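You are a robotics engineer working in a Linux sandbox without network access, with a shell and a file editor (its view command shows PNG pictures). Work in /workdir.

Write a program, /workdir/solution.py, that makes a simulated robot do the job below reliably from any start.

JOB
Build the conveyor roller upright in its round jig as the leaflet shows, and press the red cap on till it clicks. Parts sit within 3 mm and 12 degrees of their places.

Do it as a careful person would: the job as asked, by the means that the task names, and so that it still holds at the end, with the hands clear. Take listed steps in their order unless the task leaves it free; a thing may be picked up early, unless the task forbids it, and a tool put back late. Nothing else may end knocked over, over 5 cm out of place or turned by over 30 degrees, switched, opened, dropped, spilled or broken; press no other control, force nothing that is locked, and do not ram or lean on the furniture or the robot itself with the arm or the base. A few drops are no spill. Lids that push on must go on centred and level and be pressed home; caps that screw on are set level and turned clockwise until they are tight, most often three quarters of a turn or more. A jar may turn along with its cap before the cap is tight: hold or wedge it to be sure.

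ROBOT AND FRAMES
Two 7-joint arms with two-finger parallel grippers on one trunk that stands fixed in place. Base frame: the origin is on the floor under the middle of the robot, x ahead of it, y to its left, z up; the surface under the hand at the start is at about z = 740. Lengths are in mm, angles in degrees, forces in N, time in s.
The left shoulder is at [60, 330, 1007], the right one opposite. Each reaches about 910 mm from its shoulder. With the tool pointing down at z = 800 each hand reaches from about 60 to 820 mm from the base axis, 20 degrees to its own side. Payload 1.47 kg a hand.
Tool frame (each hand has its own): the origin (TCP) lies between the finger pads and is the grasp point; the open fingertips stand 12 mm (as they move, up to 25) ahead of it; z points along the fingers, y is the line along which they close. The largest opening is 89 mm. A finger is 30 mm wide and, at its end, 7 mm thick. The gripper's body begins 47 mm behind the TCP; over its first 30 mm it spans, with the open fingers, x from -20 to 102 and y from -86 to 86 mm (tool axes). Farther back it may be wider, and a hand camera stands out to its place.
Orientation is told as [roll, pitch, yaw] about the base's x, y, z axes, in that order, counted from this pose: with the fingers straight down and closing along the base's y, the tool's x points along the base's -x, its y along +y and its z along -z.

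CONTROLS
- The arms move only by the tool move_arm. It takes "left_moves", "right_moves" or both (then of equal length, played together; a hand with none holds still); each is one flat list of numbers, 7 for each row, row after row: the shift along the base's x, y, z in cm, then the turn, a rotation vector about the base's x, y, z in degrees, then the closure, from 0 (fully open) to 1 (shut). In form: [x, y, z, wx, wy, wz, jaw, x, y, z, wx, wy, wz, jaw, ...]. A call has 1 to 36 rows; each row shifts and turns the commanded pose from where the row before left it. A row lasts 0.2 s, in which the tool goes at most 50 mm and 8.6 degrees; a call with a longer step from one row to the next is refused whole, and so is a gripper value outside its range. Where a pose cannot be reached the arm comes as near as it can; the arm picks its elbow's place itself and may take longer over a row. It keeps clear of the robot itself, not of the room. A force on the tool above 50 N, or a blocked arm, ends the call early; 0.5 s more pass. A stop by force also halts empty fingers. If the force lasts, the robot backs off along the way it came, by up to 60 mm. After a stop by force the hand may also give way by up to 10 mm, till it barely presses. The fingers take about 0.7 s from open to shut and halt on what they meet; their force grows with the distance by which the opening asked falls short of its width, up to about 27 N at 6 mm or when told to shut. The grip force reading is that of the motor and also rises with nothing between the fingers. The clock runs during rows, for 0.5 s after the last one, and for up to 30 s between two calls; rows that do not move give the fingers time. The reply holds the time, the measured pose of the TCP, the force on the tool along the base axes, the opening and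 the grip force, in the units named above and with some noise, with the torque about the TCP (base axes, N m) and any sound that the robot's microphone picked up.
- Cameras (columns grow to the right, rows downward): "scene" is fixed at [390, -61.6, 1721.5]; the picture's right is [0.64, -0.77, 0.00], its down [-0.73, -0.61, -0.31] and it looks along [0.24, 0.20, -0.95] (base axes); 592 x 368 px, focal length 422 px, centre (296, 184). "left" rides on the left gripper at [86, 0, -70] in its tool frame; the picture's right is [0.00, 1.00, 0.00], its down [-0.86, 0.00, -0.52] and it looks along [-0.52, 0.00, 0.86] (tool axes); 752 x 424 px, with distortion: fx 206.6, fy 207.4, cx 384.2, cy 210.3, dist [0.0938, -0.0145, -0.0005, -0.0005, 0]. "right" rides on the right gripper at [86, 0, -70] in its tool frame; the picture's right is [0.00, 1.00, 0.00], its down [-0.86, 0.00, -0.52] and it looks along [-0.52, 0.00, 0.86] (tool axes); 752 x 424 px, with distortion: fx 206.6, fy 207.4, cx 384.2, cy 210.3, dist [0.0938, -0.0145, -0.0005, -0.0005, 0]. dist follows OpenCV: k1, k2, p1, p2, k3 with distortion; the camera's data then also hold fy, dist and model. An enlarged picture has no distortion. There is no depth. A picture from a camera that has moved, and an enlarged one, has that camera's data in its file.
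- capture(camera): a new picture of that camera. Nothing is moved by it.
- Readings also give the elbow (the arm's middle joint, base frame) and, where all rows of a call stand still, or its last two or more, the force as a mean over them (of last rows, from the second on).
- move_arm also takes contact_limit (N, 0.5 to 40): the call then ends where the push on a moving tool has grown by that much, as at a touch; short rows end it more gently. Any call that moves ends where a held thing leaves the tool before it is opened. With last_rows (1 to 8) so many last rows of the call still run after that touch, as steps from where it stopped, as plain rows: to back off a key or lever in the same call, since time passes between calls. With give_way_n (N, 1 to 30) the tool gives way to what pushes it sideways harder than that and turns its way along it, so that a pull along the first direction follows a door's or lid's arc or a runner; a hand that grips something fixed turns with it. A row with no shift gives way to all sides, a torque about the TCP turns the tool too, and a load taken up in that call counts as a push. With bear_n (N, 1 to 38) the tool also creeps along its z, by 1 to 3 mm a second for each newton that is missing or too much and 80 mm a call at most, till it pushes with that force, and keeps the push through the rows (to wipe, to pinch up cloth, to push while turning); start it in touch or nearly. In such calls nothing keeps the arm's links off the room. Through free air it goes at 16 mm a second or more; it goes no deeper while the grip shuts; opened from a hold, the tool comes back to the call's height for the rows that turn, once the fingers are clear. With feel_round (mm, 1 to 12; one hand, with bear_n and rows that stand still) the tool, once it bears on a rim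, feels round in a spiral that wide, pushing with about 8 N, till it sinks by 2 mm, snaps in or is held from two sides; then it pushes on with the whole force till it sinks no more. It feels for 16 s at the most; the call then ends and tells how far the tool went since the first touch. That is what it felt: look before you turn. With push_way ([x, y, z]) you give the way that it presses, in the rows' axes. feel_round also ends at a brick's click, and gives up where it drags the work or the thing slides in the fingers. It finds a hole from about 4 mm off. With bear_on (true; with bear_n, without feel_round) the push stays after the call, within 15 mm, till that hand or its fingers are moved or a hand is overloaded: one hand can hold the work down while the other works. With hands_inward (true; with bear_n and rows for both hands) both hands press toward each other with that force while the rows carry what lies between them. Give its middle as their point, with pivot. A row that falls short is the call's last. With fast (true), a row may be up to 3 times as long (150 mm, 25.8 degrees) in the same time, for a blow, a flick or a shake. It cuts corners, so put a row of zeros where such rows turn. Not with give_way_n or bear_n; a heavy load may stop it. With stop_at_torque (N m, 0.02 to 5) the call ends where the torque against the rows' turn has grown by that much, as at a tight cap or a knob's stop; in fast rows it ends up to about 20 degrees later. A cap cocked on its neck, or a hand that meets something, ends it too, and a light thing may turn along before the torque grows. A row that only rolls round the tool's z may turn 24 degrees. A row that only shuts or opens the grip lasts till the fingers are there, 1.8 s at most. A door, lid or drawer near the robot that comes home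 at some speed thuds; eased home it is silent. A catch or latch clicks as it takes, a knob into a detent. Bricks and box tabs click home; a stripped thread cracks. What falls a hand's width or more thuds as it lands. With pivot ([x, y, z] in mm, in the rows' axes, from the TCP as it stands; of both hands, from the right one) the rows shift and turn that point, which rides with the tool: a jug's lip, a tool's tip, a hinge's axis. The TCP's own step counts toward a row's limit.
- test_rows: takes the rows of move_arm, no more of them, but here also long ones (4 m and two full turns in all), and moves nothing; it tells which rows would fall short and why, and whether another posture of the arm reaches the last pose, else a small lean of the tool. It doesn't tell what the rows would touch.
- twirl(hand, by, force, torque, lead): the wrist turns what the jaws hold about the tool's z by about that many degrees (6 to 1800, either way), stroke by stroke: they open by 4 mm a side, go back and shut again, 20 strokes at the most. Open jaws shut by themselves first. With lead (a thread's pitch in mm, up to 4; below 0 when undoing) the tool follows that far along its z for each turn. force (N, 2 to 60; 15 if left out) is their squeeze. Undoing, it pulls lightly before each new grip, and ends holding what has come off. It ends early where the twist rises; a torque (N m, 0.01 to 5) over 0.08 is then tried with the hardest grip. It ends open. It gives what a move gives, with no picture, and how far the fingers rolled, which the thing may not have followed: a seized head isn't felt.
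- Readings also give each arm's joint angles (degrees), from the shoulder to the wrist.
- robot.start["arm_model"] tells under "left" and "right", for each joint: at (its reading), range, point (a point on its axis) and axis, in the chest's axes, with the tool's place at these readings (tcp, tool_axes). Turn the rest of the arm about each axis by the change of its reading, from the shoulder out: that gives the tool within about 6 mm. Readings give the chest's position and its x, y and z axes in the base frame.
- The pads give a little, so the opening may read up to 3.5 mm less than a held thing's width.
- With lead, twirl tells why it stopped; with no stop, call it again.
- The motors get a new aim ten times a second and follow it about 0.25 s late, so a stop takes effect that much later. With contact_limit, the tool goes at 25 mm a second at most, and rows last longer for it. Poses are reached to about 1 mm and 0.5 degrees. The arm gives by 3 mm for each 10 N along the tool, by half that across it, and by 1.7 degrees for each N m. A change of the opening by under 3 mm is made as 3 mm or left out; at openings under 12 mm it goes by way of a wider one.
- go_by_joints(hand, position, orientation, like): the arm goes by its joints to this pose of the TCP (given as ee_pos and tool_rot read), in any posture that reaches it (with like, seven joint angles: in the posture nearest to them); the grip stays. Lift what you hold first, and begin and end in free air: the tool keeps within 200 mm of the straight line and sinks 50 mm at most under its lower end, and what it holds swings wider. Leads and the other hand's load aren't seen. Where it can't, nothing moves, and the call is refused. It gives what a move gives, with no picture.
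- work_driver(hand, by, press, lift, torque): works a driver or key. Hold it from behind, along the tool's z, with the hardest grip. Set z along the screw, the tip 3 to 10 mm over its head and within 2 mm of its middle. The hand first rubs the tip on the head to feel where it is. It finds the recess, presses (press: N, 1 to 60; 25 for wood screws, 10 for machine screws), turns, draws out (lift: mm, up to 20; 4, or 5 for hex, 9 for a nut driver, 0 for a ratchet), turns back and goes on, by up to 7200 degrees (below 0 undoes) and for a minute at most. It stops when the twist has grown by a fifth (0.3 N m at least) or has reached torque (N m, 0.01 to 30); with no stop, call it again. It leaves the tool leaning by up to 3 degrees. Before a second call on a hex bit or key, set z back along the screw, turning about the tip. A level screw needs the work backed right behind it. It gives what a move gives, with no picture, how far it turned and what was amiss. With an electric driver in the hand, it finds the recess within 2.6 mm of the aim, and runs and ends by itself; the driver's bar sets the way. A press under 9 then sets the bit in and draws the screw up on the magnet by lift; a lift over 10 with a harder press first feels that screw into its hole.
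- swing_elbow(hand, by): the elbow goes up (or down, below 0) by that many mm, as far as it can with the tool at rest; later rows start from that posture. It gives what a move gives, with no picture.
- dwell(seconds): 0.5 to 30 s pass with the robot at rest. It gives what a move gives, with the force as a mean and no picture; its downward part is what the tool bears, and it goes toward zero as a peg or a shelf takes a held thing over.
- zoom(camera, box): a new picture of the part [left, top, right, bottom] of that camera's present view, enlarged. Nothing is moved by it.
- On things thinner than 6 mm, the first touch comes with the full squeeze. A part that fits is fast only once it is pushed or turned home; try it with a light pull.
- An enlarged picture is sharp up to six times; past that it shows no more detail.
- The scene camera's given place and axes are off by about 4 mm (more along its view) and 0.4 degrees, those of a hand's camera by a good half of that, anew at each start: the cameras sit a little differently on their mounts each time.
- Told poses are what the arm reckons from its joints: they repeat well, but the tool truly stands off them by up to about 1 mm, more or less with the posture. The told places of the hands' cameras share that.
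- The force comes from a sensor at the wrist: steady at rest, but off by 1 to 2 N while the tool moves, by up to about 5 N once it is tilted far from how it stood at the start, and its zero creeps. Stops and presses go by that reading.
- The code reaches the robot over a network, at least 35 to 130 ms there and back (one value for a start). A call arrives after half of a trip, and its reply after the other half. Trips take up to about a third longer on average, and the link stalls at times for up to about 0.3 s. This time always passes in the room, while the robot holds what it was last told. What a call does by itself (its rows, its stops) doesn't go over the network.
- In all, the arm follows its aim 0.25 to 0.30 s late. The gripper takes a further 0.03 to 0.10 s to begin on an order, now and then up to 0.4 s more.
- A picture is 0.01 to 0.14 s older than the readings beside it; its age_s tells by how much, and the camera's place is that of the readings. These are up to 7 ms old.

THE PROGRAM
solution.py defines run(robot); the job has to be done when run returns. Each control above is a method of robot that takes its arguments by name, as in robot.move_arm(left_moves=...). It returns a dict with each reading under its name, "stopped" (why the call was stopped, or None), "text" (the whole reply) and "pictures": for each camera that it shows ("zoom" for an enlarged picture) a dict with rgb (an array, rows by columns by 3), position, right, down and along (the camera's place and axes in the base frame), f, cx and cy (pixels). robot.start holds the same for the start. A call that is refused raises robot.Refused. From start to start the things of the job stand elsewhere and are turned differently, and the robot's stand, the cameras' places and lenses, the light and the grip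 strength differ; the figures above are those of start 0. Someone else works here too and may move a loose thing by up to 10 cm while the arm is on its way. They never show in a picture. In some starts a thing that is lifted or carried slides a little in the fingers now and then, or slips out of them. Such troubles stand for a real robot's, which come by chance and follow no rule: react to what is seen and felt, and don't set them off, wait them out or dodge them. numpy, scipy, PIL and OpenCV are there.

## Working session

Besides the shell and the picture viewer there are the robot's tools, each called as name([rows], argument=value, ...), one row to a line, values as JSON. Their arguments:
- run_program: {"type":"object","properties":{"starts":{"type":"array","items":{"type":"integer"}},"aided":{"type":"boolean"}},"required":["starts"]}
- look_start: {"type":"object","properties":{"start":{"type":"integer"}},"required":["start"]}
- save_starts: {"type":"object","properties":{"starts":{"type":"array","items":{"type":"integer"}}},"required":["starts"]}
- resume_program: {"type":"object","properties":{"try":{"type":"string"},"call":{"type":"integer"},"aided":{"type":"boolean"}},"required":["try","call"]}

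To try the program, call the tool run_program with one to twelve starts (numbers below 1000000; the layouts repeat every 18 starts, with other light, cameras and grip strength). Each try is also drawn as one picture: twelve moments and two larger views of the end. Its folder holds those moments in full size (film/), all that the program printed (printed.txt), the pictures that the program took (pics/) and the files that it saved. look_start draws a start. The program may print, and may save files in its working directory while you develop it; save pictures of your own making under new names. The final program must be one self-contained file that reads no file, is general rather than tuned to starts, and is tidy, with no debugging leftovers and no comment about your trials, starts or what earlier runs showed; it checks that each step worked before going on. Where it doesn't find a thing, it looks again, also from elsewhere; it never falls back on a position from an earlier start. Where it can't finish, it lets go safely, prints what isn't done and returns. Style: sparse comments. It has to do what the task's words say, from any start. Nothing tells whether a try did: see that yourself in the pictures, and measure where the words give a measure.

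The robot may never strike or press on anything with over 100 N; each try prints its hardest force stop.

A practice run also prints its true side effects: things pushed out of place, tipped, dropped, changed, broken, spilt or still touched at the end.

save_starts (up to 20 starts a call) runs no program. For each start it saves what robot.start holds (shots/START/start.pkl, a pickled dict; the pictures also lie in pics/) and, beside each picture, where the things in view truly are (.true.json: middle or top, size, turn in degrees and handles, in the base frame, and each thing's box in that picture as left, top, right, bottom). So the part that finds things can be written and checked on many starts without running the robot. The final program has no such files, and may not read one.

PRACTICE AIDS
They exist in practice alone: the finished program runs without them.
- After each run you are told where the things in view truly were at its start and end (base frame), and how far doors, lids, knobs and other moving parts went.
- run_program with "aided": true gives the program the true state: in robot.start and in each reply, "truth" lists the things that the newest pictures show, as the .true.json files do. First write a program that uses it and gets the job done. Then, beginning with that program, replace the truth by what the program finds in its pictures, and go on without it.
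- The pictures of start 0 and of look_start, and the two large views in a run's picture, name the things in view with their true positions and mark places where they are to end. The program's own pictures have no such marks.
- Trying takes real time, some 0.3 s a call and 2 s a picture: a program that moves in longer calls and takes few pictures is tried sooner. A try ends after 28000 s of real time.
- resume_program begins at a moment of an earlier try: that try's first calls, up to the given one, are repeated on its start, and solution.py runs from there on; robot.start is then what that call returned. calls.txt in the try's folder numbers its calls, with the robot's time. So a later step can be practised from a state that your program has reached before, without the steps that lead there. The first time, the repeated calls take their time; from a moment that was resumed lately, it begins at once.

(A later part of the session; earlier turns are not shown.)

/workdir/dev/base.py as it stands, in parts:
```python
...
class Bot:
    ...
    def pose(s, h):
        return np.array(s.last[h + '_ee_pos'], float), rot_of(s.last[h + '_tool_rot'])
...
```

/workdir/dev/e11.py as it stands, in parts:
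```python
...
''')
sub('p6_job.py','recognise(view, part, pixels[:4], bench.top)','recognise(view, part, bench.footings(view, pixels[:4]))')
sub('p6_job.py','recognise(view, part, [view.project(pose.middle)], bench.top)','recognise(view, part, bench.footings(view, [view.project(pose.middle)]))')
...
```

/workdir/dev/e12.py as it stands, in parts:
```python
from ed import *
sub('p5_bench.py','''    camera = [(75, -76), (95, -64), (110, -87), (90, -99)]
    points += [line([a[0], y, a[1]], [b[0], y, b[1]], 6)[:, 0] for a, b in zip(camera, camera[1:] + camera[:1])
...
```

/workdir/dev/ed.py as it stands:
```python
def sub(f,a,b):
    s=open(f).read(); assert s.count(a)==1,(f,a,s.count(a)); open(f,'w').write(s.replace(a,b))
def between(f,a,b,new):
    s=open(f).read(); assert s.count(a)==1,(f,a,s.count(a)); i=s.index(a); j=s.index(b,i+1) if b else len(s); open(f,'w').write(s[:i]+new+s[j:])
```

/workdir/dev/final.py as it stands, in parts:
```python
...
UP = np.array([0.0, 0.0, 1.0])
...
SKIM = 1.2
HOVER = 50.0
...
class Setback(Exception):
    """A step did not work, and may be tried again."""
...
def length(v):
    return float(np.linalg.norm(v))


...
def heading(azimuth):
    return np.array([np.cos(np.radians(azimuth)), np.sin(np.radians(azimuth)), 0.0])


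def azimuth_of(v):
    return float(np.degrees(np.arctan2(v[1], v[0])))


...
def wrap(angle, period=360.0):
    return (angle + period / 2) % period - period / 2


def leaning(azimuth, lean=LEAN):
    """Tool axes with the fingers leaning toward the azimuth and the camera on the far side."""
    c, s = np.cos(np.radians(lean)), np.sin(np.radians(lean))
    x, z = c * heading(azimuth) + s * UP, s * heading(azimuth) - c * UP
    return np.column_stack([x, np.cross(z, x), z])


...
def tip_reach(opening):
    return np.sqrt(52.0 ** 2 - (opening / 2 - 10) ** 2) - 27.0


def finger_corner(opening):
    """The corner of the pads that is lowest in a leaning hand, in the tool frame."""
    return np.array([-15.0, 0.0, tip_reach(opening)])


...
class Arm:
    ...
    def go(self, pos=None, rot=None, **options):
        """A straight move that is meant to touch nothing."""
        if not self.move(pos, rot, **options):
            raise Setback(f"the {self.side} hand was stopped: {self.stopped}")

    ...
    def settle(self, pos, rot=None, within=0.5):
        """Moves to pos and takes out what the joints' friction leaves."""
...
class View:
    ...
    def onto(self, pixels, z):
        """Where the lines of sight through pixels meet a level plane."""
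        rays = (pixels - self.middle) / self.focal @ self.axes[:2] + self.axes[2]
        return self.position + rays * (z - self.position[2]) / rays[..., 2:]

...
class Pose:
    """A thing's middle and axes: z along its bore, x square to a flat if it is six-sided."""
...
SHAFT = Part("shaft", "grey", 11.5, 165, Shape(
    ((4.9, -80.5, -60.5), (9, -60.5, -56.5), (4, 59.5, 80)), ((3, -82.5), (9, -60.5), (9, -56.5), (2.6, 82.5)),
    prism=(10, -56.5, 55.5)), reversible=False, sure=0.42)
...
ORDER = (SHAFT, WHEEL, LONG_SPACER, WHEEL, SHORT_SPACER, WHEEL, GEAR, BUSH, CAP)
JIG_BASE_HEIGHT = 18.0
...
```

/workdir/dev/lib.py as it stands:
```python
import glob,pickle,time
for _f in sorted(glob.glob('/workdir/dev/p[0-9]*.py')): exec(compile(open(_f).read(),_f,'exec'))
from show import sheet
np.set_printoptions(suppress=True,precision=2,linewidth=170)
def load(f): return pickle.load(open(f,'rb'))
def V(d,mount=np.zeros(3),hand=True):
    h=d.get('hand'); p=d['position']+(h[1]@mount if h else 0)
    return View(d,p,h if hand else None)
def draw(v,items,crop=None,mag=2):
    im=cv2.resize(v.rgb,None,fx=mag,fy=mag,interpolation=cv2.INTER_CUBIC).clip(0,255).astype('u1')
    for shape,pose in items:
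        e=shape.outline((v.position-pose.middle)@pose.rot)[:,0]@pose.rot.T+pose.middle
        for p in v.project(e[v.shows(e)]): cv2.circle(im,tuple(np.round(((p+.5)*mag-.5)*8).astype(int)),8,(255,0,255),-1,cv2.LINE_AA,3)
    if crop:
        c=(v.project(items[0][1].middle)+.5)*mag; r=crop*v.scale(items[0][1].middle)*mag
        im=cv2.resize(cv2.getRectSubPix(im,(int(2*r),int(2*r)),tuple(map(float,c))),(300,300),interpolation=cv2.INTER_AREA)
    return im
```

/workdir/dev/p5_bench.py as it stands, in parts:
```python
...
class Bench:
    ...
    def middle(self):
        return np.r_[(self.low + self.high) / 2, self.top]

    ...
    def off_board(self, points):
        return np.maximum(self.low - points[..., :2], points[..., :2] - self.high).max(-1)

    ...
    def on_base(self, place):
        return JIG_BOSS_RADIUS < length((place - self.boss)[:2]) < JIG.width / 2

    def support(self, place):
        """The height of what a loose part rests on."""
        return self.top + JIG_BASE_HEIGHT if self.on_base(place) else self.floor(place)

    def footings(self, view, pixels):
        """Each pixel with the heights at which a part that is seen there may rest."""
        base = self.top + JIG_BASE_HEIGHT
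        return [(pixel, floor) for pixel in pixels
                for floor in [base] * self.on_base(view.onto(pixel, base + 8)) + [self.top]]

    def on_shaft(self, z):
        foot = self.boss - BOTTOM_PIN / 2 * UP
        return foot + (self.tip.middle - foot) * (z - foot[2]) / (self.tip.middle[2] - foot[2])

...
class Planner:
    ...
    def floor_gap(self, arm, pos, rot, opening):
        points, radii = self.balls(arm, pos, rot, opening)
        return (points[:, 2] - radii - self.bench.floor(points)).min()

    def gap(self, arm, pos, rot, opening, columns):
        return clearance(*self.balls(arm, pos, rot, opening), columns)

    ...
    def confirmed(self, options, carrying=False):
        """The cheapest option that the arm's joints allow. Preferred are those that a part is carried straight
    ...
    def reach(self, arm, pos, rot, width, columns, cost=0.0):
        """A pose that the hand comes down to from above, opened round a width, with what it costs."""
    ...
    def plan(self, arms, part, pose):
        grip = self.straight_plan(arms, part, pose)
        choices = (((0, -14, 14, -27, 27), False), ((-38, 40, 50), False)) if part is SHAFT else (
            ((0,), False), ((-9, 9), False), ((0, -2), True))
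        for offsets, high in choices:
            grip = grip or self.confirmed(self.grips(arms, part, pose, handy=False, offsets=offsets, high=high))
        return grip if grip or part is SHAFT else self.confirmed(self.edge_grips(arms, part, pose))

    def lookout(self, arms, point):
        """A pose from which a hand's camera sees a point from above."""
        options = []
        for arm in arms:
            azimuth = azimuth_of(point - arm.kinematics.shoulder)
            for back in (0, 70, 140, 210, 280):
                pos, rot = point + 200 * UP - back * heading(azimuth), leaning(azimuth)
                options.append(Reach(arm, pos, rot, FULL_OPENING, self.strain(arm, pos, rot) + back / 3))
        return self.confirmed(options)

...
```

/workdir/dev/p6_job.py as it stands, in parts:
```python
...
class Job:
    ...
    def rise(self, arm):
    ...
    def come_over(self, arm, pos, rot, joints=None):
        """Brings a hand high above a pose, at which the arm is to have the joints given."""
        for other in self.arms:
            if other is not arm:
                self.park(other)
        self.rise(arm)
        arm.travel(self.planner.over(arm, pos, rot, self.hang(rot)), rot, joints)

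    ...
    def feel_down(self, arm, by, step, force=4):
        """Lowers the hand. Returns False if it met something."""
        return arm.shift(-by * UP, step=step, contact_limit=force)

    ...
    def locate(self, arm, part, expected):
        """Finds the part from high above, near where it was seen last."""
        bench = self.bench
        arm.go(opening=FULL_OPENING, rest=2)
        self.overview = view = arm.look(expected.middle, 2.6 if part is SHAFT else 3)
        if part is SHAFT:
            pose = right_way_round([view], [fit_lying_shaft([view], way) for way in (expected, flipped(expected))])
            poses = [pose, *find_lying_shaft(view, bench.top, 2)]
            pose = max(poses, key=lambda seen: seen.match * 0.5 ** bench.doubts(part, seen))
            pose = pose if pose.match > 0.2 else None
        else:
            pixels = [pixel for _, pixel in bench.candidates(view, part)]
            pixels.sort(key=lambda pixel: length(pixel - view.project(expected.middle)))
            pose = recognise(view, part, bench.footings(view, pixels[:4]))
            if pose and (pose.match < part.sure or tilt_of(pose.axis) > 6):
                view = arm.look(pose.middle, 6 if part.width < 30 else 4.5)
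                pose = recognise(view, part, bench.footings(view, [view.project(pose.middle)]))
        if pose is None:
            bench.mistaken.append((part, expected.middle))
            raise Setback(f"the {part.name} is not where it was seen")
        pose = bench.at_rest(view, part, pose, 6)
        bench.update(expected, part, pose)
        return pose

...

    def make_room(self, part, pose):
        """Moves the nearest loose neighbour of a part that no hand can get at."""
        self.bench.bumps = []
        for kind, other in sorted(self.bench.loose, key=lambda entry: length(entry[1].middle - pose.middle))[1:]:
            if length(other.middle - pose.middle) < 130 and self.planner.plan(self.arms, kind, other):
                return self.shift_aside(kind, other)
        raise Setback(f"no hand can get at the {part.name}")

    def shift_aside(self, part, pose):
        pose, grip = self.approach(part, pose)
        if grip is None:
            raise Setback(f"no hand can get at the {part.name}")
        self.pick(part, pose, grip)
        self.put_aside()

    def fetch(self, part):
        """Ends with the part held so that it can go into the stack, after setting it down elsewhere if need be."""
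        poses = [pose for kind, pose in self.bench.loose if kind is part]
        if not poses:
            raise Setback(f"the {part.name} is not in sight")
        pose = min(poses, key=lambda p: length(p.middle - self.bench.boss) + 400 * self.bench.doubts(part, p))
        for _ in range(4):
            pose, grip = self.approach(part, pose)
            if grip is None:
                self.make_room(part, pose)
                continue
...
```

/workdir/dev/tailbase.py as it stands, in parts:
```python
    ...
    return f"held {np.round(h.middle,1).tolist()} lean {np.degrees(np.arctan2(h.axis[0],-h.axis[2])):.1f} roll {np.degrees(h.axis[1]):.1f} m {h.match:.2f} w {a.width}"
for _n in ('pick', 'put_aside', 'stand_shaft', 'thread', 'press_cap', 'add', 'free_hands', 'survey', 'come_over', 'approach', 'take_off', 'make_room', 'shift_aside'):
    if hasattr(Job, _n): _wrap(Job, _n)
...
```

```bash
cd /workdir && grep -c BUG runs/044_start*/log.txt; for s in 30 35 44 46; do echo "== $s"; grep -n "DROPPING\|!!\|locate ->\|  pick \(white\|blue\|yellow\|red\|orange\)\|put_aside$\|ELBOW" runs/044_start$s/log.txt | awk '/DROPPING/{f=1} f' | grep -v "locate -> Pose(\[[0-9.]*, [-0-9.]*, 75[23]\.[0-9]\] tilt 0.0" | cut -c1-190 | head -48; done
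```

```text
runs/044_start30/log.txt:0
runs/044_start35/log.txt:0
runs/044_start44/log.txt:0
runs/044_start46/log.txt:0
== 30
86: 317.8  369   DROPPING white spacer [642. -43. 811.] boss [678. -55. 787.]
87: 319.0  370  add !! Setback('dropped on purpose') 
107: 357.9  406    locate -> Pose([641.6, -42.7, 781.8] tilt 0.0@-58 spin 60.0 m 0.80) 
111: 364.5  413   pick white spacer Pose([641.6, -42.7, 781.8] tilt 0.0@-58 spin 60.0 m 0.80) Reach(left [627.0, -40.0, 804.0] az 350 lean 62 cost 59)
127: 421.5  473    locate -> Pose([523.5, 196.5, 751.3] tilt 17.3@179 spin 22.3 m 0.70) 
134: 445.7  492   put_aside
161: 535.6  579    locate -> Pose([713.6, -264.1, 757.1] tilt 0.0@156 spin 60.0 m 0.86) 
164: 535.6  579   pick blue spacer Pose([713.6, -264.1, 757.1] tilt 0.0@156 spin 60.0 m 0.86) Reach(right [707.0, -262.0, 775.0] az 340 lean 47 cost 10)
169: 560.4  608   DROPPING blue spacer [639. -62. 854.] boss [678. -55. 787.]
171: 561.7  609  add !! Setback('dropped on purpose') 
189: 598.5  651    locate -> Pose([639.2, -62.2, 775.0] tilt 0.0@-0 spin 60.0 m 0.84) 
193: 607.5  661   pick blue spacer Pose([639.2, -62.2, 775.0] tilt 0.0@-0 spin 60.0 m 0.84) Reach(right [624.0, -65.0, 797.0] az 10 lean 62 cost 80)
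220: 681.2  753   thread !! Setback('the left hand was stopped: stopped in row 7 (left hand): the held thing left the tool; the commanded pose is now the measured one') 
260: 772.1  869    locate -> Pose([521.3, -112.6, 751.0] tilt 23.5@-180 spin 41.3 m 0.73) 
263: 772.1  869   pick orange gear Pose([521.3, -112.6, 751.0] tilt 23.5@-180 spin 41.3 m 0.73) Reach(right [514.0, -113.0, 771.0] az 360 lean 47 cost 25)
266: 789.6  886   put_aside
279: 824.1  927    locate -> Pose([746.0, 51.6, 754.1] tilt 0.0@104 spin 45.0 m 0.75) 
282: 824.1  927   pick orange gear Pose([746.0, 51.6, 754.1] tilt 0.0@104 spin 45.0 m 0.75) Reach(right [739.0, 53.0, 775.0] az 350 lean 47 cost 21)
304: 883.8  992   pick yellow bush Pose([666.9, 124.7, 753.0] tilt 0.0@92 spin 59.9 m 0.88) Reach(left [659.0, 123.0, 775.0] az 10 lean 47 cost 10)
323: 930.9 1052   pick red cap Pose([727.3, -179.4, 753.5] tilt 0.0@14 spin 0.0 m 0.93) Reach(right [720.0, -177.0, 776.0] az 340 lean 47 cost 16)
== 35
74: 256.1  288   DROPPING white spacer [ 444. -233.  811.] boss [ 481. -245.  787.]
75: 257.4  289  add !! Setback('dropped on purpose') 
77: 260.5  291      ELBOW move_arm right [51.0, -376.0, 1300.8] [62.3, -18.5, -15.1, 142.6, 113.4, -47.2, -78.4]
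97: 301.1  333    locate !! Setback('the white spacer is not where it was seen') 
117: 342.3  369    locate -> Pose([443.9, -232.5, 781.8] tilt 0.0@-160 spin 60.0 m 0.85) 
121: 347.8  375   pick white spacer Pose([443.9, -232.5, 781.8] tilt 0.0@-160 spin 60.0 m 0.85) Reach(right [429.0, -230.0, 804.0] az 350 lean 62 cost 65)
149: 439.7  464       ELBOW move_arm right [33.9, -418.1, 1290.2] [57.1, -26.0, -29.9, 150.4, 103.7, -16.9, -106.5]
150: 440.9  465       ELBOW move_arm right [35.1, -421.0, 1289.1] [58.2, -26.5, -30.7, 150.0, 104.6, -17.6, -107.7]
151: 442.2  466       ELBOW move_arm right [34.1, -418.9, 1290.0] [57.3, -26.3, -29.8, 150.4, 103.9, -17.2, -106.6]
154: 444.6  470       ELBOW move_arm right [34.1, -418.9, 1290.0] [57.4, -26.2, -30.1, 150.3, 103.9, -17.1, -106.8]
155: 445.8  471       ELBOW move_arm right [34.0, -418.0, 1289.8] [57.1, -26.0, -29.6, 150.4, 103.7, -17.0, -106.2]
156: 447.1  472       ELBOW move_arm right [34.0, -418.0, 1289.8] [57.1, -26.0, -29.6, 150.4, 103.7, -17.0, -106.2]
157: 448.6  473       ELBOW move_arm right [33.1, -417.0, 1290.1] [56.7, -26.0, -29.0, 150.5, 103.6, -17.3, -105.5]
158: 454.8  480        ELBOW move_arm right [58.9, -436.0, 1285.1] [69.1, -27.0, -44.3, 163.7, 56.3, -23.4, -61.7]
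159: 458.1  485        ELBOW move_arm right [126.9, -452.0, 1270.0] [97.2, -28.1, -79.3, 167.3, 32.5, -36.9, -47.6]
160: 460.0  488        ELBOW move_arm right [133.0, -453.0, 1267.9] [99.4, -28.4, -82.0, 167.4, 31.3, -38.0, -47.2]
162: 461.2  489       ELBOW move_arm right [136.1, -453.0, 1267.0] [100.5, -28.6, -83.3, 167.4, 30.8, -38.5, -47.0]
163: 462.7  490       ELBOW move_arm right [109.0, -459.0, 1270.9] [90.5, -30.2, -66.8, 177.1, 36.8, -43.1, -44.8]
165: 464.2  491        ELBOW move_arm right [52.0, -478.9, 1265.0] [74.1, -37.4, -38.7, 170.9, 70.7, -33.7, -69.4]
166: 465.7  492        ELBOW move_arm right [39.9, -506.0, 1246.9] [74.7, -44.8, -31.0, 151.7, 110.6, -41.5, -110.9]
173: 481.1  503    locate -> Pose([632.3, -282.0, 756.8] tilt 0.0@-153 spin 0.0 m 0.85) 
176: 481.1  503   pick blue spacer Pose([632.3, -282.0, 756.8] tilt 0.0@-153 spin 0.0 m 0.85) Reach(right [626.0, -286.0, 775.0] az 30 lean 47 cost 25)
184: 515.7  538   DROPPING blue spacer [ 452. -221.  859.] boss [ 481. -245.  787.]
185: 517.0  539  add !! Setback('dropped on purpose') 
203: 554.1  571    locate -> Pose([452.7, -219.7, 774.7] tilt 0.0@-100 spin 0.0 m 0.83) 
207: 558.2  575   pick blue spacer Pose([452.7, -219.7, 774.7] tilt 0.0@-100 spin 0.0 m 0.83) Reach(right [443.0, -208.0, 793.0] az 130 lean -20 cost 172)
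210: 575.5  591   put_aside
216: 598.8  623    locate -> Pose([645.6, 1.0, 756.7] tilt 0.0@-16 spin 0.0 m 0.83) 
219: 598.8  623   pick blue spacer Pose([645.6, 1.0, 756.7] tilt 0.0@-16 spin 0.0 m 0.83) Reach(right [638.0, 1.0, 775.0] az 360 lean 47 cost 4)
226: 623.4  655   thread !! Setback('the right hand was stopped: stopped in row 10 (right hand): the held thing left the tool; the commanded pose is now the measured one') 
245: 663.0  693    locate -> Pose([650.0, -101.2, 756.6] tilt 0.0@107 spin 0.0 m 0.85) 
248: 663.0  694   pick blue spacer Pose([650.0, -101.2, 756.6] tilt 0.0@107 spin 0.0 m 0.85) Reach(right [643.0, -100.0, 775.0] az 350 lean 47 cost 7)
290: 798.5  863   pick orange gear Pose([476.5, -15.6, 753.7] tilt 0.0@86 spin 42.2 m 0.74) Reach(left [470.0, -13.0, 774.0] az 340 lean 47 cost 34)
295: 823.2  891   DROPPING orange gear [ 471. -197.  775.] boss [ 481. -245.  787.]
296: 824.5  893  add !! Setback('dropped on purpose') 
313: 855.7  938    locate -> Pose([451.1, -190.6, 760.7] tilt 90.0@-25 spin 5.2 m 0.64) 
317: 871.1  944   pick orange gear Pose([451.1, -190.6, 760.7] tilt 90.0@-25 spin 5.2 m 0.64) Reach(left [438.0, -185.0, 783.0] az 335 lean 62 cost 180)
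320: 887.0  957   put_aside
336: 926.2  999   pick orange gear Pose([619.4, -98.7, 753.7] tilt 0.0@-176 spin 35.1 m 0.74) Reach(right [613.0, -98.0, 774.0] az 350 lean 47 cost 24)
357: 993.4 1075   pick yellow bush Pose([765.9, -39.3, 752.7] tilt 0.0@-89 spin 0.0 m 0.89) Reach(right [758.0, -39.0, 775.0] az 360 lean 47 cost 16)
379:1058.2 1147   pick red cap Pose([639.4, -4.5, 752.7] tilt 0.0@-108 spin 59.9 m 0.92) Reach(right [632.0, -4.0, 775.0] az 360 lean 47 cost 4)
384:1084.8 1170   DROPPING red cap [ 451. -222.  907.] boss [ 481. -245.  787.]
386:1086.1 1171  add !! Setback('dropped on purpose') 
400:1124.3 1205    locate -> Pose([450.2, -220.9, 770.7] tilt 0.0@-59 spin 60.0 m 0.78) 
404:1137.3 1217   pick red cap Pose([450.2, -220.9, 770.7] tilt 0.0@-59 spin 60.0 m 0.78) Reach(left [438.0, -211.0, 793.0] az 320 lean 62 cost 91)
414:1169.2 1270        ELBOW move_arm left [312.9, 376.0, 1156.2] [-21.7, 57.1, 77.2, 111.7, -67.4, 6.3, 5.9]
== 44
73: 254.2  284   DROPPING white spacer [756. -88. 812.] boss [794. -88. 787.]
74: 255.4  285  add !! Setback('dropped on purpose') 
95: 293.5  323    locate -> Pose([726.9, -89.3, 755.7] tilt 90.0@3 spin 33.5 m 0.59) 
99: 302.7  327   pick white spacer Pose([726.9, -89.3, 755.7] tilt 90.0@3 spin 33.5 m 0.59) Reach(left [719.0, -90.0, 775.0] az 3 lean 47 cost 146)
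102: 319.6  343   put_aside
108: 340.6  371    locate -> Pose([695.5, 2.8, 756.2] tilt 90.0@-40 spin 50.0 m 0.66) 
111: 340.6  371   pick white spacer Pose([695.5, 2.8, 756.2] tilt 90.0@-40 spin 50.0 m 0.66) Reach(right [692.0, 5.0, 777.0] az 140 lean -22 cost 118)
149: 460.5  487    locate -> Pose([541.9, 60.7, 757.2] tilt 0.0@-1 spin 60.0 m 0.81) 
152: 460.5  487   pick blue spacer Pose([541.9, 60.7, 757.2] tilt 0.0@-1 spin 60.0 m 0.81) Reach(right [535.0, 59.0, 775.0] az 10 lean 47 cost 5)
157: 485.1  508   DROPPING blue spacer [757. -79. 849.] boss [794. -88. 787.]
158: 486.6  509  add !! Setback('dropped on purpose') 
176: 520.2  538    locate -> Pose([757.0, -77.7, 775.2] tilt 0.0@12 spin 60.0 m 0.75) 
180: 528.0  543   pick blue spacer Pose([757.0, -77.7, 775.2] tilt 0.0@12 spin 60.0 m 0.75) Reach(right [743.0, -72.0, 798.0] az 340 lean 62 cost 77)
206: 596.6  623   thread !! Setback('the left hand was stopped: stopped in row 4 (left hand): the held thing left the tool; the commanded pose is now the measured one') 
245: 685.5  734    locate -> Pose([516.3, -172.3, 750.0] tilt 18.6@179 spin 57.9 m 0.69) 
249: 691.5  738   pick orange gear Pose([516.3, -172.3, 750.0] tilt 18.6@179 spin 57.9 m 0.69) Reach(right [507.0, -172.0, 768.0] az 360 lean 62 cost 8)
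252: 709.1  756   put_aside
258: 727.3  782    locate -> Pose([693.6, -1.6, 754.8] tilt 0.0@3 spin 7.7 m 0.72) 
261: 727.3  782   pick orange gear Pose([693.6, -1.6, 754.8] tilt 0.0@3 spin 7.7 m 0.72) Reach(right [687.0, -2.0, 775.0] az 360 lean 47 cost 13)
266: 750.5  813   DROPPING orange gear [753. -61. 877.] boss [794. -88. 787.]
268: 751.7  815  add !! Setback('dropped on purpose') 
285: 779.3  842    locate -> Pose([703.7, -42.9, 754.3] tilt 0.0@-173 spin 10.5 m 0.71) 
289: 783.3  845   pick orange gear Pose([703.7, -42.9, 754.3] tilt 0.0@-173 spin 10.5 m 0.71) Reach(right [697.0, -43.0, 775.0] az 360 lean 47 cost 14)
311: 839.6  914   pick yellow bush Pose([606.3, -138.4, 753.3] tilt 0.0@9 spin 0.0 m 0.88) Reach(right [599.0, -137.0, 775.0] az 350 lean 47 cost 6)
316: 861.3  939   DROPPING yellow bush [758. -75. 897.] boss [794. -88. 787.]
318: 862.5  940  add !! Setback('dropped on purpose') 
333: 895.1  968    locate -> Pose([757.4, -73.3, 771.2] tilt 0.0@178 spin 60.0 m 0.87) 
337: 902.8  975   pick yellow bush Pose([757.4, -73.3, 771.2] tilt 0.0@178 spin 60.0 m 0.87) Reach(right [743.0, -68.0, 794.0] az 340 lean 62 cost 66)
356: 945.3 1040   pick red cap Pose([704.7, -211.6, 753.2] tilt 0.0@-27 spin 0.0 m 0.91) Reach(right [698.0, -209.0, 775.0] az 340 lean 47 cost 6)
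361: 968.8 1062   DROPPING red cap [761. -97. 908.] boss [794. -88. 787.]
363: 970.0 1064  add !! Setback('dropped on purpose') 
377:1001.5 1100    locate -> Pose([761.6, -71.4, 772.1] tilt 90.0@28 spin 57.7 m 0.55) 
380:1001.5 1100   make_room !! Setback('no hand can get at the red cap') 
394:1037.8 1133    locate -> Pose([761.6, -71.3, 772.1] tilt 90.0@28 spin 57.8 m 0.54) 
397:1037.8 1133   make_room !! Setback('no hand can get at the red cap') 
411:1071.4 1165    locate -> Pose([761.6, -71.6, 772.1] tilt 90.0@27 spin 57.4 m 0.56) 
414:1071.4 1166   make_room !! Setback('no hand can get at the red cap') 
428:1107.3 1199    locate -> Pose([761.7, -71.4, 772.1] tilt 90.0@27 spin 57.5 m 0.55) 
431:1107.3 1199   make_room !! Setback('no hand can get at the red cap') 
445:1141.1 1238    locate -> Pose([761.7, -71.3, 772.1] tilt 90.0@28 spin 57.8 m 0.53) 
448:1141.1 1238   make_room !! Setback('no hand can get at the red cap') 
464:1174.7 1275    locate -> Pose([761.0, -72.3, 772.1] tilt 90.0@27 spin 57.3 m 0.53) 
467:1174.7 1275   make_room !! Setback('no hand can get at the red cap') 
481:1211.3 1320    locate -> Pose([761.4, -71.2, 772.1] tilt 90.0@27 spin 57.4 m 0.55) 
485:1222.1 1325   pick red cap Pose([761.4, -71.2, 772.1] tilt 90.0@27 spin 57.4 m 0.55) Reach(left [750.0, -49.0, 787.0] az 297 lean 74 cost 202)
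488:1238.6 1344   put_aside
494:1256.1 1378    locate -> Pose([686.9, 61.2, 754.1] tilt 90.0@29 spin 59.2 m 0.59) 
498:1260.2 1380   pick red cap Pose([686.9, 61.2, 754.1] tilt 90.0@29 spin 59.2 m 0.59) Reach(left [696.0, 66.0, 773.0] az 29 lean -4 cost 93)
== 46
74: 255.0  304   DROPPING white spacer [542. 207. 792.] boss [577. 196. 787.]
75: 256.1  305  add !! Setback('dropped on purpose') 
95: 291.6  341    locate -> Pose([542.3, 206.4, 781.9] tilt 0.0@-87 spin 60.0 m 0.83) 
99: 296.7  348   pick white spacer Pose([542.3, 206.4, 781.9] tilt 0.0@-87 spin 60.0 m 0.83) Reach(left [528.0, 212.0, 804.0] az 340 lean 62 cost 86)
137: 416.6  472    locate -> Pose([616.1, -230.6, 757.0] tilt 0.0@87 spin 0.0 m 0.86) 
140: 416.6  472   pick blue spacer Pose([616.1, -230.6, 757.0] tilt 0.0@87 spin 0.0 m 0.86) Reach(left [615.0, -223.0, 775.0] az 280 lean 47 cost 26)
145: 442.4  495   DROPPING blue spacer [540. 189. 849.] boss [577. 196. 787.]
146: 443.5  497  add !! Setback('dropped on purpose') 
164: 476.9  526    locate -> Pose([540.2, 188.4, 775.0] tilt 0.0@67 spin 0.0 m 0.85) 
168: 484.3  535   pick blue spacer Pose([540.2, 188.4, 775.0] tilt 0.0@67 spin 0.0 m 0.85) Reach(left [524.0, 186.0, 787.0] az 10 lean 74 cost 55)
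205: 588.2  667    locate -> Pose([520.6, -196.3, 750.1] tilt 21.8@180 spin 28.2 m 0.69) 
209: 590.6  669   pick orange gear Pose([520.6, -196.3, 750.1] tilt 21.8@180 spin 28.2 m 0.69) Reach(right [514.0, -196.0, 771.0] az 360 lean 47 cost 44)
212: 607.8  690   put_aside
218: 628.5  716    locate -> Pose([698.1, -0.1, 754.0] tilt 0.0@-36 spin 19.4 m 0.75) 
221: 628.5  716   pick orange gear Pose([698.1, -0.1, 754.0] tilt 0.0@-36 spin 19.4 m 0.75) Reach(left [691.0, -1.0, 775.0] az 10 lean 47 cost 29)
243: 682.1  794   pick yellow bush Pose([684.9, -303.3, 753.1] tilt 0.0@-22 spin 59.9 m 0.88) Reach(right [678.0, -299.0, 775.0] az 330 lean 47 cost 30)
248: 705.2  827   DROPPING yellow bush [561. 160. 897.] boss [577. 196. 787.]
250: 706.4  831  add !! Setback('dropped on purpose') 
266: 738.3  866    locate -> Pose([556.1, 151.3, 757.0] tilt 90.0@64 spin 33.5 m 0.52) 
270: 743.9  869   pick yellow bush Pose([556.1, 151.3, 757.0] tilt 90.0@64 spin 33.5 m 0.52) Reach(right [552.0, 142.0, 783.0] az 64 lean 47 cost 179)
273: 758.4  883   put_aside
279: 778.1  906    locate -> Pose([694.5, 0.8, 757.0] tilt 90.0@-151 spin 59.2 m 0.74) 
282: 778.1  906   pick yellow bush Pose([694.5, 0.8, 757.0] tilt 90.0@-151 spin 59.2 m 0.74) Reach(left [690.0, -2.0, 776.0] az 209 lean -22 cost 119)
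298: 831.9  985    locate -> Pose([843.2, -84.9, 748.1] tilt 90.0@6 spin 35.8 m 0.55) 
302: 842.1  988   pick red cap Pose([843.2, -84.9, 748.1] tilt 90.0@6 spin 35.8 m 0.55) Reach(right [836.0, -86.0, 769.0] az 6 lean 47 cost 146)
305: 859.1 1000   put_aside
311: 875.8 1023    locate -> Pose([695.8, -49.2, 754.1] tilt 90.0@-30 spin 0.4 m 0.54) 
314: 875.8 1023   pick red cap Pose([695.8, -49.2, 754.1] tilt 90.0@-30 spin 0.4 m 0.54) Reach(right [705.0, -54.0, 773.0] az 330 lean -4 cost 114)
319: 904.3 1051   DROPPING red cap [580. 162. 896.] boss [577. 196. 787.]
321: 905.5 1053  add !! Setback('dropped on purpose') 
335: 939.2 1090    locate -> Pose([602.4, 180.8, 756.3] tilt 178.4@-62 spin 0.0 m 0.57) 
338: 939.2 1094   make_room !! Setback('no hand can get at the red cap') 
352: 980.0 1130    locate -> Pose([602.1, 181.8, 771.0] tilt 180.0@37 spin 0.0 m 0.63) 
355: 980.0 1133   make_room !! Setback('no hand can get at the red cap') 
369:1015.1 1166    locate -> Pose([602.3, 180.6, 756.5] tilt 177.9@-67 spin 0.0 m 0.59) 
372:1015.1 1169   make_room !! Setback('no hand can get at the red cap') 
386:1050.4 1205    locate -> Pose([602.6, 180.6, 755.2] tilt 178.2@-57 spin 0.0 m 0.53) 
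389:1050.4 1209   make_room !! Setback('no hand can get at the red cap') 
403:1085.5 1248    locate -> Pose([602.0, 182.0, 771.0] tilt 180.0@62 spin 0.0 m 0.59) 
406:1085.5 1252   make_room !! Setback('no hand can get at the red cap') 
420:1123.9 1292    locate -> Pose([602.2, 182.1, 771.0] tilt 180.0@-142 spin 0.0 m 0.66) 
423:1123.9 1295   make_room !! Setback('no hand can get at the red cap') 
437:1159.3 1340    locate -> Pose([602.0, 181.8, 771.0] tilt 180.0@27 spin 0.1 m 0.63) 
440:1159.3 1343   make_room !! Setback('no hand can get at the red cap') 
454:1194.1 1386    locate -> Pose([602.1, 182.1, 771.0] tilt 180.0@-77 spin 0.0 m 0.59) 
457:1194.1 1390   make_room !! Setback('no hand can get at the red cap') 
471:1229.2 1433    locate -> Pose([602.3, 182.0, 771.0] tilt 180.0@89 spin 0.2 m 0.60) 
474:1229.2 1437   make_room !! Setback('no hand can get at the red cap') 
```

```bash
cd /workdir && sed -n 121,172p runs/044_start35/log.txt | cut -c1-210; grep -h ELBOW runs/042_start*/log.txt | awk '{for(i=1;i<=NF;i++) if($i=="ELBOW"){print $(i+2), $(i+4)}}' | sort -k2 -n | sed -n '1,3p;$p'
```

```text
 347.8  375   pick white spacer Pose([443.9, -232.5, 781.8] tilt 0.0@-160 spin 60.0 m 0.85) Reach(right [429.0, -230.0, 804.0] az 350 lean 62 cost 65)
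 350.9  378    refine -> Pose([444.0, -232.9, 781.8] tilt 0.0@89 spin 60.0 m 0.76) 
 364.9  389   pick -> Pose([444.0, -232.9, 781.8] tilt 0.0@89 spin 60.0 m 0.76) 
 364.9  391    look_in_hand -> view37 held [-11.9, 0.0, 23.7] lean 61.8 roll -0.0 m 0.70 w 18.9
 364.9  391   way_on -> Reach(right [466.0, -242.0, 844.0] az 350 lean 62 cost 7) 
 364.9  391   thread Reach(right [466.0, -242.0, 844.0] az 350 lean 62 cost 7)
 367.7  395    look_in_hand -> view38 held [-11.8, 0.1, 23.6] lean 61.8 roll 0.0 m 0.72 w 18.9
 367.7  396    measure_tip -> True Pose([480.8, -243.8, 929.9] tilt 0.0@0 spin 14.2 m 0.31) v39
 386.6  418    slide_down -> True foot 805.5 seat 804.8
 389.5  421    come_over left [370.5, -94.2, 1010.7] R
 401.2  428    measure_jig -> Pose([481.2, -245.5, 766.3] tilt 0.0@0 spin 0.0 m 0.51)  v40
 401.2  429   inspect -> Pose([479.2, -242.9, 827.1] tilt 0.4@151 spin 14.2 m 0.73) 
 401.2  429  add black wheel False
 401.2  429   approach black wheel Pose([481.6, 137.2, 752.9] tilt 5.2@-92 spin 0.0 m 0.41)
 401.2  429    plan -> Reach(right [482.0, 131.0, 774.0] az 90 lean 47 cost 46) 
 401.2  429    come_over right [481.6, 131.0, 773.8] R [34.5, 36.8, 7.5, 108.2, 86.7, 30.1, -127.7]
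 409.0  435    locate -> Pose([478.2, 141.8, 752.8] tilt 0.0@-98 spin 44.6 m 0.66) 
 409.0  435    plan -> Reach(right [472.0, 140.0, 774.0] az 20 lean 47 cost 14) 
 409.0  435    come_over right [472.4, 139.7, 773.7] R [65.4, 47.3, 1.6, 105.5, 75.4, -34.2, -37.7]
 412.7  437   approach -> [Pose([478.2, 141.8, 752.8] tilt 0.0@-98 spin 44.6 m 0.66), Reach(right [472.0, 140.0, 774.0] az 20 lean 47 cost 14)] 
 412.7  437   pick black wheel Pose([478.2, 141.8, 752.8] tilt 0.0@-98 spin 44.6 m 0.66) Reach(right [472.0, 140.0, 774.0] az 20 lean 47 cost 14)
 416.0  440    refine -> Pose([479.5, 141.0, 752.8] tilt 0.0@17 spin 42.9 m 0.67) 
 430.8  453   pick -> Pose([479.5, 141.0, 752.8] tilt 0.0@17 spin 42.9 m 0.67) 
 430.8  454    look_in_hand -> view43 held [-11.1, 0.2, 19.3] lean 47.0 roll 0.0 m 0.66 w 49.6
 430.8  455   way_on -> Reach(right [474.0, -244.0, 869.0] az 352 lean 47 cost 5) 
 430.8  455   thread Reach(right [474.0, -244.0, 869.0] az 352 lean 47 cost 5)
 436.4  461    look_in_hand -> view44 held [-11.5, 0.1, 18.9] lean 47.0 roll -0.0 m 0.61 w 48.7
 436.4  462    measure_tip -> True Pose([480.6, -244.1, 929.9] tilt 0.0@0 spin 40.6 m 0.35) v45
 439.7  464       ELBOW move_arm right [33.9, -418.1, 1290.2] [57.1, -26.0, -29.9, 150.4, 103.7, -16.9, -106.5]
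 440.9  465       ELBOW move_arm right [35.1, -421.0, 1289.1] [58.2, -26.5, -30.7, 150.0, 104.6, -17.6, -107.7]
 442.2  466       ELBOW move_arm right [34.1, -418.9, 1290.0] [57.3, -26.3, -29.8, 150.4, 103.9, -17.2, -106.6]
 442.2  468    look_in_hand -> view46 held [-11.5, 0.1, 18.9] lean 47.0 roll 0.0 m 0.62 w 48.7
 442.2  468    measure_tip -> True Pose([480.6, -243.3, 929.8] tilt 0.0@0 spin 40.0 m 0.58) v46
 444.6  470       ELBOW move_arm right [34.1, -418.9, 1290.0] [57.4, -26.2, -30.1, 150.3, 103.9, -17.1, -106.8]
 445.8  471       ELBOW move_arm right [34.0, -418.0, 1289.8] [57.1, -26.0, -29.6, 150.4, 103.7, -17.0, -106.2]
 447.1  472       ELBOW move_arm right [34.0, -418.0, 1289.8] [57.1, -26.0, -29.6, 150.4, 103.7, -17.0, -106.2]
 448.6  473       ELBOW move_arm right [33.1, -417.0, 1290.1] [56.7, -26.0, -29.0, 150.5, 103.6, -17.3, -105.5]
 454.8  480        ELBOW move_arm right [58.9, -436.0, 1285.1] [69.1, -27.0, -44.3, 163.7, 56.3, -23.4, -61.7]
 458.1  485        ELBOW move_arm right [126.9, -452.0, 1270.0] [97.2, -28.1, -79.3, 167.3, 32.5, -36.9, -47.6]
 460.0  488        ELBOW move_arm right [133.0, -453.0, 1267.9] [99.4, -28.4, -82.0, 167.4, 31.3, -38.0, -47.2]
 460.0  488    slide_down -> True foot 841.1 seat 840.8
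 461.2  489       ELBOW move_arm right [136.1, -453.0, 1267.0] [100.5, -28.6, -83.3, 167.4, 30.8, -38.5, -47.0]
 462.7  490       ELBOW move_arm right [109.0, -459.0, 1270.9] [90.5, -30.2, -66.8, 177.1, 36.8, -43.1, -44.8]
 462.7  490    come_over left [370.5, -94.2, 1010.7] R
 464.2  491        ELBOW move_arm right [52.0, -478.9, 1265.0] [74.1, -37.4, -38.7, 170.9, 70.7, -33.7, -69.4]
 465.7  492        ELBOW move_arm right [39.9, -506.0, 1246.9] [74.7, -44.8, -31.0, 151.7, 110.6, -41.5, -110.9]
 472.3  496    measure_jig -> Pose([481.3, -245.6, 766.3] tilt 0.0@0 spin 0.0 m 0.47)  v47
 472.3  497   inspect -> Pose([480.6, -244.9, 847.2] tilt 0.3@-94 spin 40.0 m 0.49) 
 472.3  497  add blue spacer False
 472.3  497   approach blue spacer Pose([632.6, -284.2, 756.8] tilt 0.3@92 spin 0.0 m 0.54)
 472.3  498    plan -> Reach(right [626.0, -288.0, 775.0] az 30 lean 47 cost 28) 
 472.3  498    come_over right [626.2, -287.9, 775.0] R [7.0, 42.7, -23.2, 122.8, -59.5, -48.0, 31.1]
right -397.9,
right -379.0,
left 425.8,
left 425.8,
```

View /workdir/runs/044_start35/film.png

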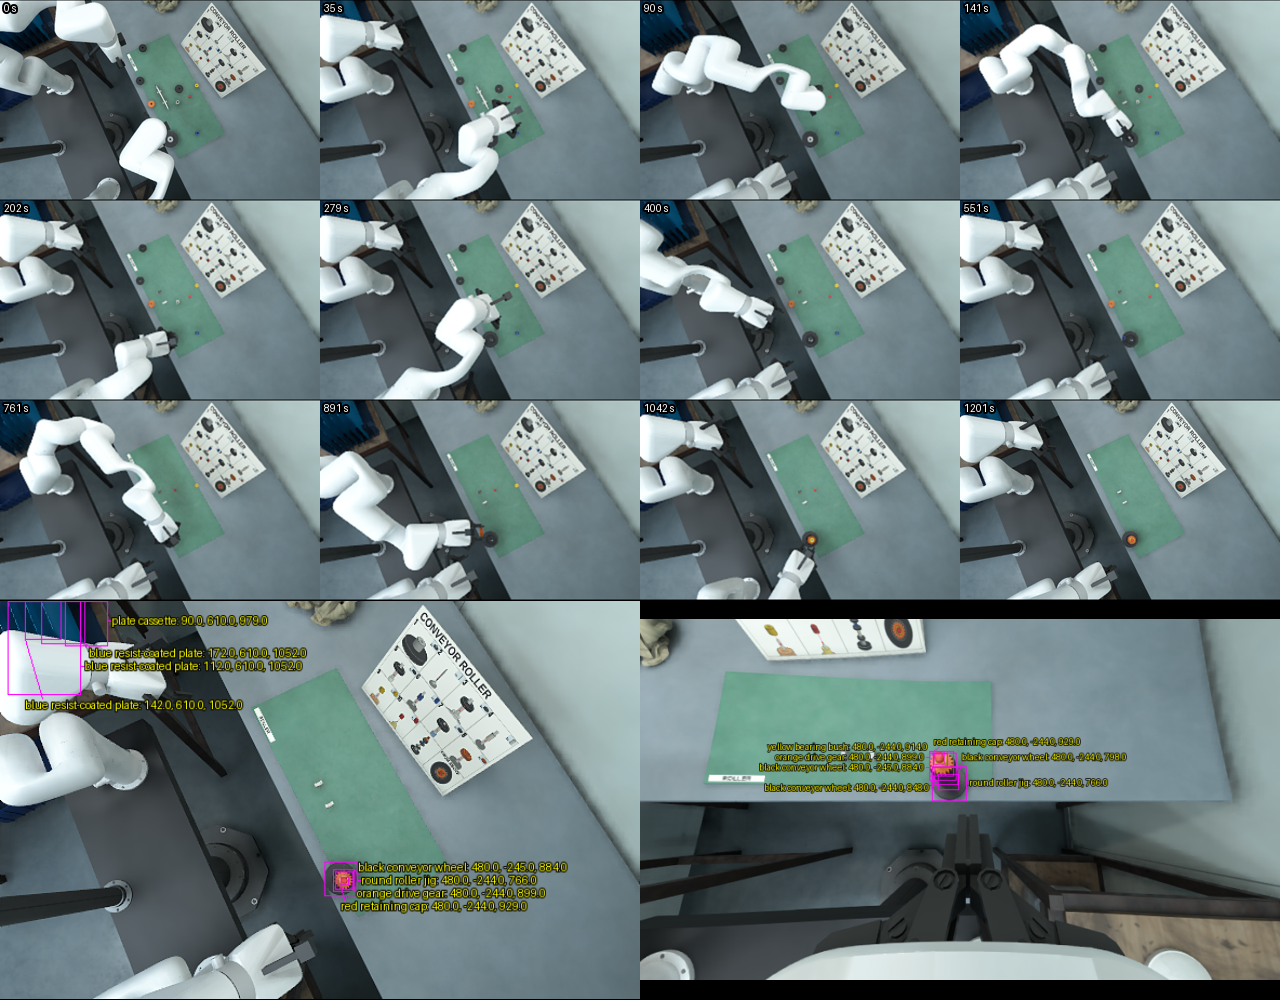

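```bash
cd /workdir/dev && cat > e13.py <<'E'
from ed import *
between('p5_bench.py','    def footings(self, view, pixels):','    def on_shaft(self, z):','''    def footings(self, view, part, pixels):
        """Each pixel with the heights at which a part that is seen there may rest. A long one may overhang the base."""
        base = self.top + JIG_BASE_HEIGHT
        near_jig = (base, self.top) if max(part.width, part.height) > 30 else (base,)
        return [(pixel, floor) for pixel in pixels
                for floor in (near_jig if self.on_base(view.onto(pixel, base + 8)) else (self.top,))]

''')
sub('p6_job.py','bench.footings(view, pixels[:4])','bench.footings(view, part, pixels[:4])')
sub('p6_job.py','bench.footings(view, [view.project','bench.footings(view, part, [view.project')
sub('p5_bench.py','''    def lookout(self, arms, point):
''','''    def brushing(self, arms, pose):
        """Where the shut fingers begin a level stroke past the stack that pushes a part away from it."""
        bench = self.bench
        outward, columns = azimuth_of(pose.middle - bench.boss), bench.columns(pose)
        foot = np.r_[pose.middle[:2], bench.support(pose.middle) + 2]
        options = []
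        for arm, lean, shift, half in product(arms, (74, 62, -20), range(-6, 30), (45, -45)):
            rot = leaning(outward + 180 * (lean > 0), lean)
            pos = foot + shift * heading(outward) - rot @ (finger_corner(0) * [np.sign(lean), 1, 1])
            x, _, z = (pose.middle + 4 * UP - pos) @ rot
            bite, stroke = min(15 - abs(x), tip_reach(0) - z, 4), np.linspace(-half, half, 7)[:, None] * rot[:, 1]
            if (bite > -1.5 and self.floor_gap(arm, pos, rot, 0) > SKIM
                    and all(self.gap(arm, pos + step, rot, 0, columns) > 0 for step in stroke)):
                near_edge = max(bench.off_board(pose.middle + 1.5 * stroke[-1]) + 60, 0)
                options.append(self.reach(arm, pos + stroke[0], rot, 0, columns, 2 * near_edge - 15 * bite))
        return self.confirmed(options)

    def lookout(self, arms, point):
''')
between('p6_job.py','    def make_room(self, part, pose):','    def shift_aside(','''    def make_room(self, part, pose):
        """Frees a part that no hand can get at: pushes it away from the jig, or moves its nearest loose neighbour."""
        bench = self.bench
        bench.bumps = []
        if part is not SHAFT and length((pose.middle - bench.boss)[:2]) < 70:
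            way = self.planner.brushing(self.arms, pose)
            if way:
                return self.brush(way)
        for kind, other in sorted(bench.loose, key=lambda entry: length(entry[1].middle - pose.middle))[1:]:
            if length(other.middle - pose.middle) < 130 and self.planner.plan(self.arms, kind, other):
                return self.shift_aside(kind, other)
        raise Setback(f"no hand can get at the {part.name}")

    def brush(self, way):
        arm, across = way.arm, way.rot[:, 1]
        self.come_over(arm, way.pos, way.rot, way.joints)
        arm.go(opening=0, rest=1)
        arm.settle(way.pos + HOVER * UP, way.rot, 0.8)
        if not self.feel_down(arm, HOVER, 3):
            arm.go(arm.aim + 2 * UP)
        if arm.aim[2] < way.pos[2] + 6:
            arm.shift(2 * (self.bench.boss - way.pos) @ across * across, step=3, contact_limit=6)
        self.rise(arm)

''')
E
python3 e13.py
sed -i "s/'make_room', 'shift_aside')/'make_room', 'shift_aside', 'brush')/" tail.py tailbase.py
cat > t_base3.py <<'E'
from lib import *
st=[f for f in glob.glob('/workdir/shots/*/start.pkl')]
class R: pass
r=R(); r.start=load(st[0])
job=Job(r); b=job.bench
b.top=745.9; b.low=np.array([525.9,-308.4]); b.high=np.array([827.3,388.9])
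def show(g): return 'None' if g is None else f"{g.arm.side[0]}{wrap(azimuth_of(np.cross(g.rot[:,1],UP))+180):.0f}/{np.degrees(np.arctan2(g.rot[2,0],-g.rot[2,2])):.0f} c{g.cost:.0f}"
for jig in ([676.3,-53.5],[575,197],[794,-88]):
  b.jig=Pose(np.array([*jig,766.4])); b.tip=Pose(b.boss+143*UP)
  for n in (4,8):
    part=ORDER[n]; b.built=list(ORDER[:n])
    for rr in (27,29,32,37,54):
        row=[]; t=time.time()
        for az in (0,45,90,135,180,225,270,315):
            m=b.boss*[1,1,0]+rr*heading(az); s=b.support(m)
            row.append(show(job.planner.brushing(job.arms,Pose(m+(s+part.height/2)*UP))))
        print(jig,part.name[:4],rr,' | '.join(row),f'{(time.time()-t)/8:.1f}s')
E
python3 t_base3.py
```

```text
[676.3, -53.5] blue 27 None | None | None | None | None | None | None | None 0.3s
[676.3, -53.5] blue 29 None | None | r90/-20 c93 | r135/-20 c94 | None | l-135/-20 c96 | r-90/-20 c84 | r-45/-20 c69 0.4s
[676.3, -53.5] blue 32 None | None | r90/-20 c51 | r135/-20 c52 | r0/74 c46 | l-135/-20 c54 | r-90/-20 c42 | r-45/-20 c27 0.4s
[676.3, -53.5] blue 37 None | None | l90/-20 c25 | l-45/74 c11 | r0/74 c-18 | r45/74 c-3 | r-90/-20 c16 | r-45/-20 c3 0.6s
[676.3, -53.5] blue 54 None | None | l-90/62 c8 | l-45/62 c-20 | r0/62 c-48 | r45/62 c-34 | r-90/-20 c7 | r-45/-20 c3 0.4s
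[676.3, -53.5] red  27 None | None | None | None | None | None | None | None 0.3s
[676.3, -53.5] red  29 None | None | None | None | None | None | None | None 0.3s
[676.3, -53.5] red  32 None | None | l90/-20 c103 | l-45/74 c91 | r0/74 c63 | r45/74 c78 | r-90/-20 c94 | r-45/-20 c80 0.4s
[676.3, -53.5] red  37 None | None | l-90/74 c48 | l-45/74 c19 | r0/74 c-9 | r45/74 c6 | r-90/-20 c68 | r-45/-20 c55 0.6s
[676.3, -53.5] red  54 None | None | l-90/62 c22 | l-45/62 c-6 | r0/62 c-34 | r45/62 c-20 | r90/62 c37 | r-45/-20 c49 0.5s
[575, 197] blue 27 None | None | None | None | None | None | None | None 0.3s
[575, 197] blue 29 l0/-20 c47 | l45/-20 c25 | l90/-20 c72 | None | None | l-135/-20 c103 | l-90/-20 c53 | l-45/-20 c47 0.3s
[575, 197] blue 32 l0/-20 c5 | l45/-20 c-17 | l90/-20 c30 | None | l0/74 c133 | l-135/-20 c60 | l-90/-20 c10 | l-45/-20 c5 0.5s
[575, 197] blue 37 l0/-20 c-21 | l45/-20 c-41 | l90/-20 c7 | l-45/62 c26 | l0/74 c80 | r45/74 c13 | l-90/-20 c-16 | l-45/-20 c-21 0.6s
[575, 197] blue 54 l0/-20 c-14 | l45/-20 c-40 | l90/-20 c11 | l-45/62 c-18 | l0/62 c110 | r45/62 c-15 | l-90/-20 c-25 | l-45/-20 c-28 0.4s
[575, 197] red  27 None | None | None | None | None | None | None | None 0.3s
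[575, 197] red  29 None | None | None | None | None | None | None | None 0.3s
[575, 197] red  32 l0/-20 c57 | l45/-20 c37 | l90/-20 c84 | None | l0/74 c150 | r45/74 c94 | l-90/-20 c62 | l-45/-20 c57 0.4s
[575, 197] red  37 l0/-20 c32 | l45/-20 c11 | l90/-20 c59 | l-45/62 c54 | l0/74 c88 | r45/74 c21 | r90/74 c30 | l-45/-20 c32 0.6s
[575, 197] red  54 l0/-20 c32 | l45/-20 c6 | l90/-20 c57 | l-45/62 c-4 | l0/62 c138 | r45/62 c-1 | r90/62 c4 | l-45/-20 c18 0.5s
[794, -88] blue 27 None | None | None | None | None | None | None | None 0.3s
[794, -88] blue 29 None | None | None | r135/-20 c225 | None | None | r-90/-20 c299 | None 0.3s
[794, -88] blue 32 None | None | None | l-45/74 c74 | l0/74 c49 | r45/74 c66 | r-90/-20 c257 | None 0.4s
[794, -88] blue 37 None | None | l-90/62 c290 | l-45/74 c10 | l0/74 c-15 | r45/74 c2 | r-90/-20 c230 | None 0.5s
[794, -88] blue 54 None | None | l-90/62 c243 | l-45/62 c-21 | l0/62 c-46 | r45/62 c-29 | r-90/-20 c219 | None 0.4s
[794, -88] red  27 None | None | None | None | None | None | None | None 0.3s
[794, -88] red  29 None | None | None | None | None | None | None | None 0.3s
[794, -88] red  32 None | None | None | l-45/74 c91 | l0/74 c66 | r45/74 c82 | r-90/-20 c308 | None 0.4s
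[794, -88] red  37 None | None | l-90/62 c319 | l-45/74 c18 | l0/74 c-6 | r45/74 c10 | r-90/-20 c283 | None 0.5s
[794, -88] red  54 None | None | l-90/62 c257 | l-45/62 c-7 | l0/62 c-32 | r45/62 c-16 | r-90/-20 c265 | None 0.4s
```

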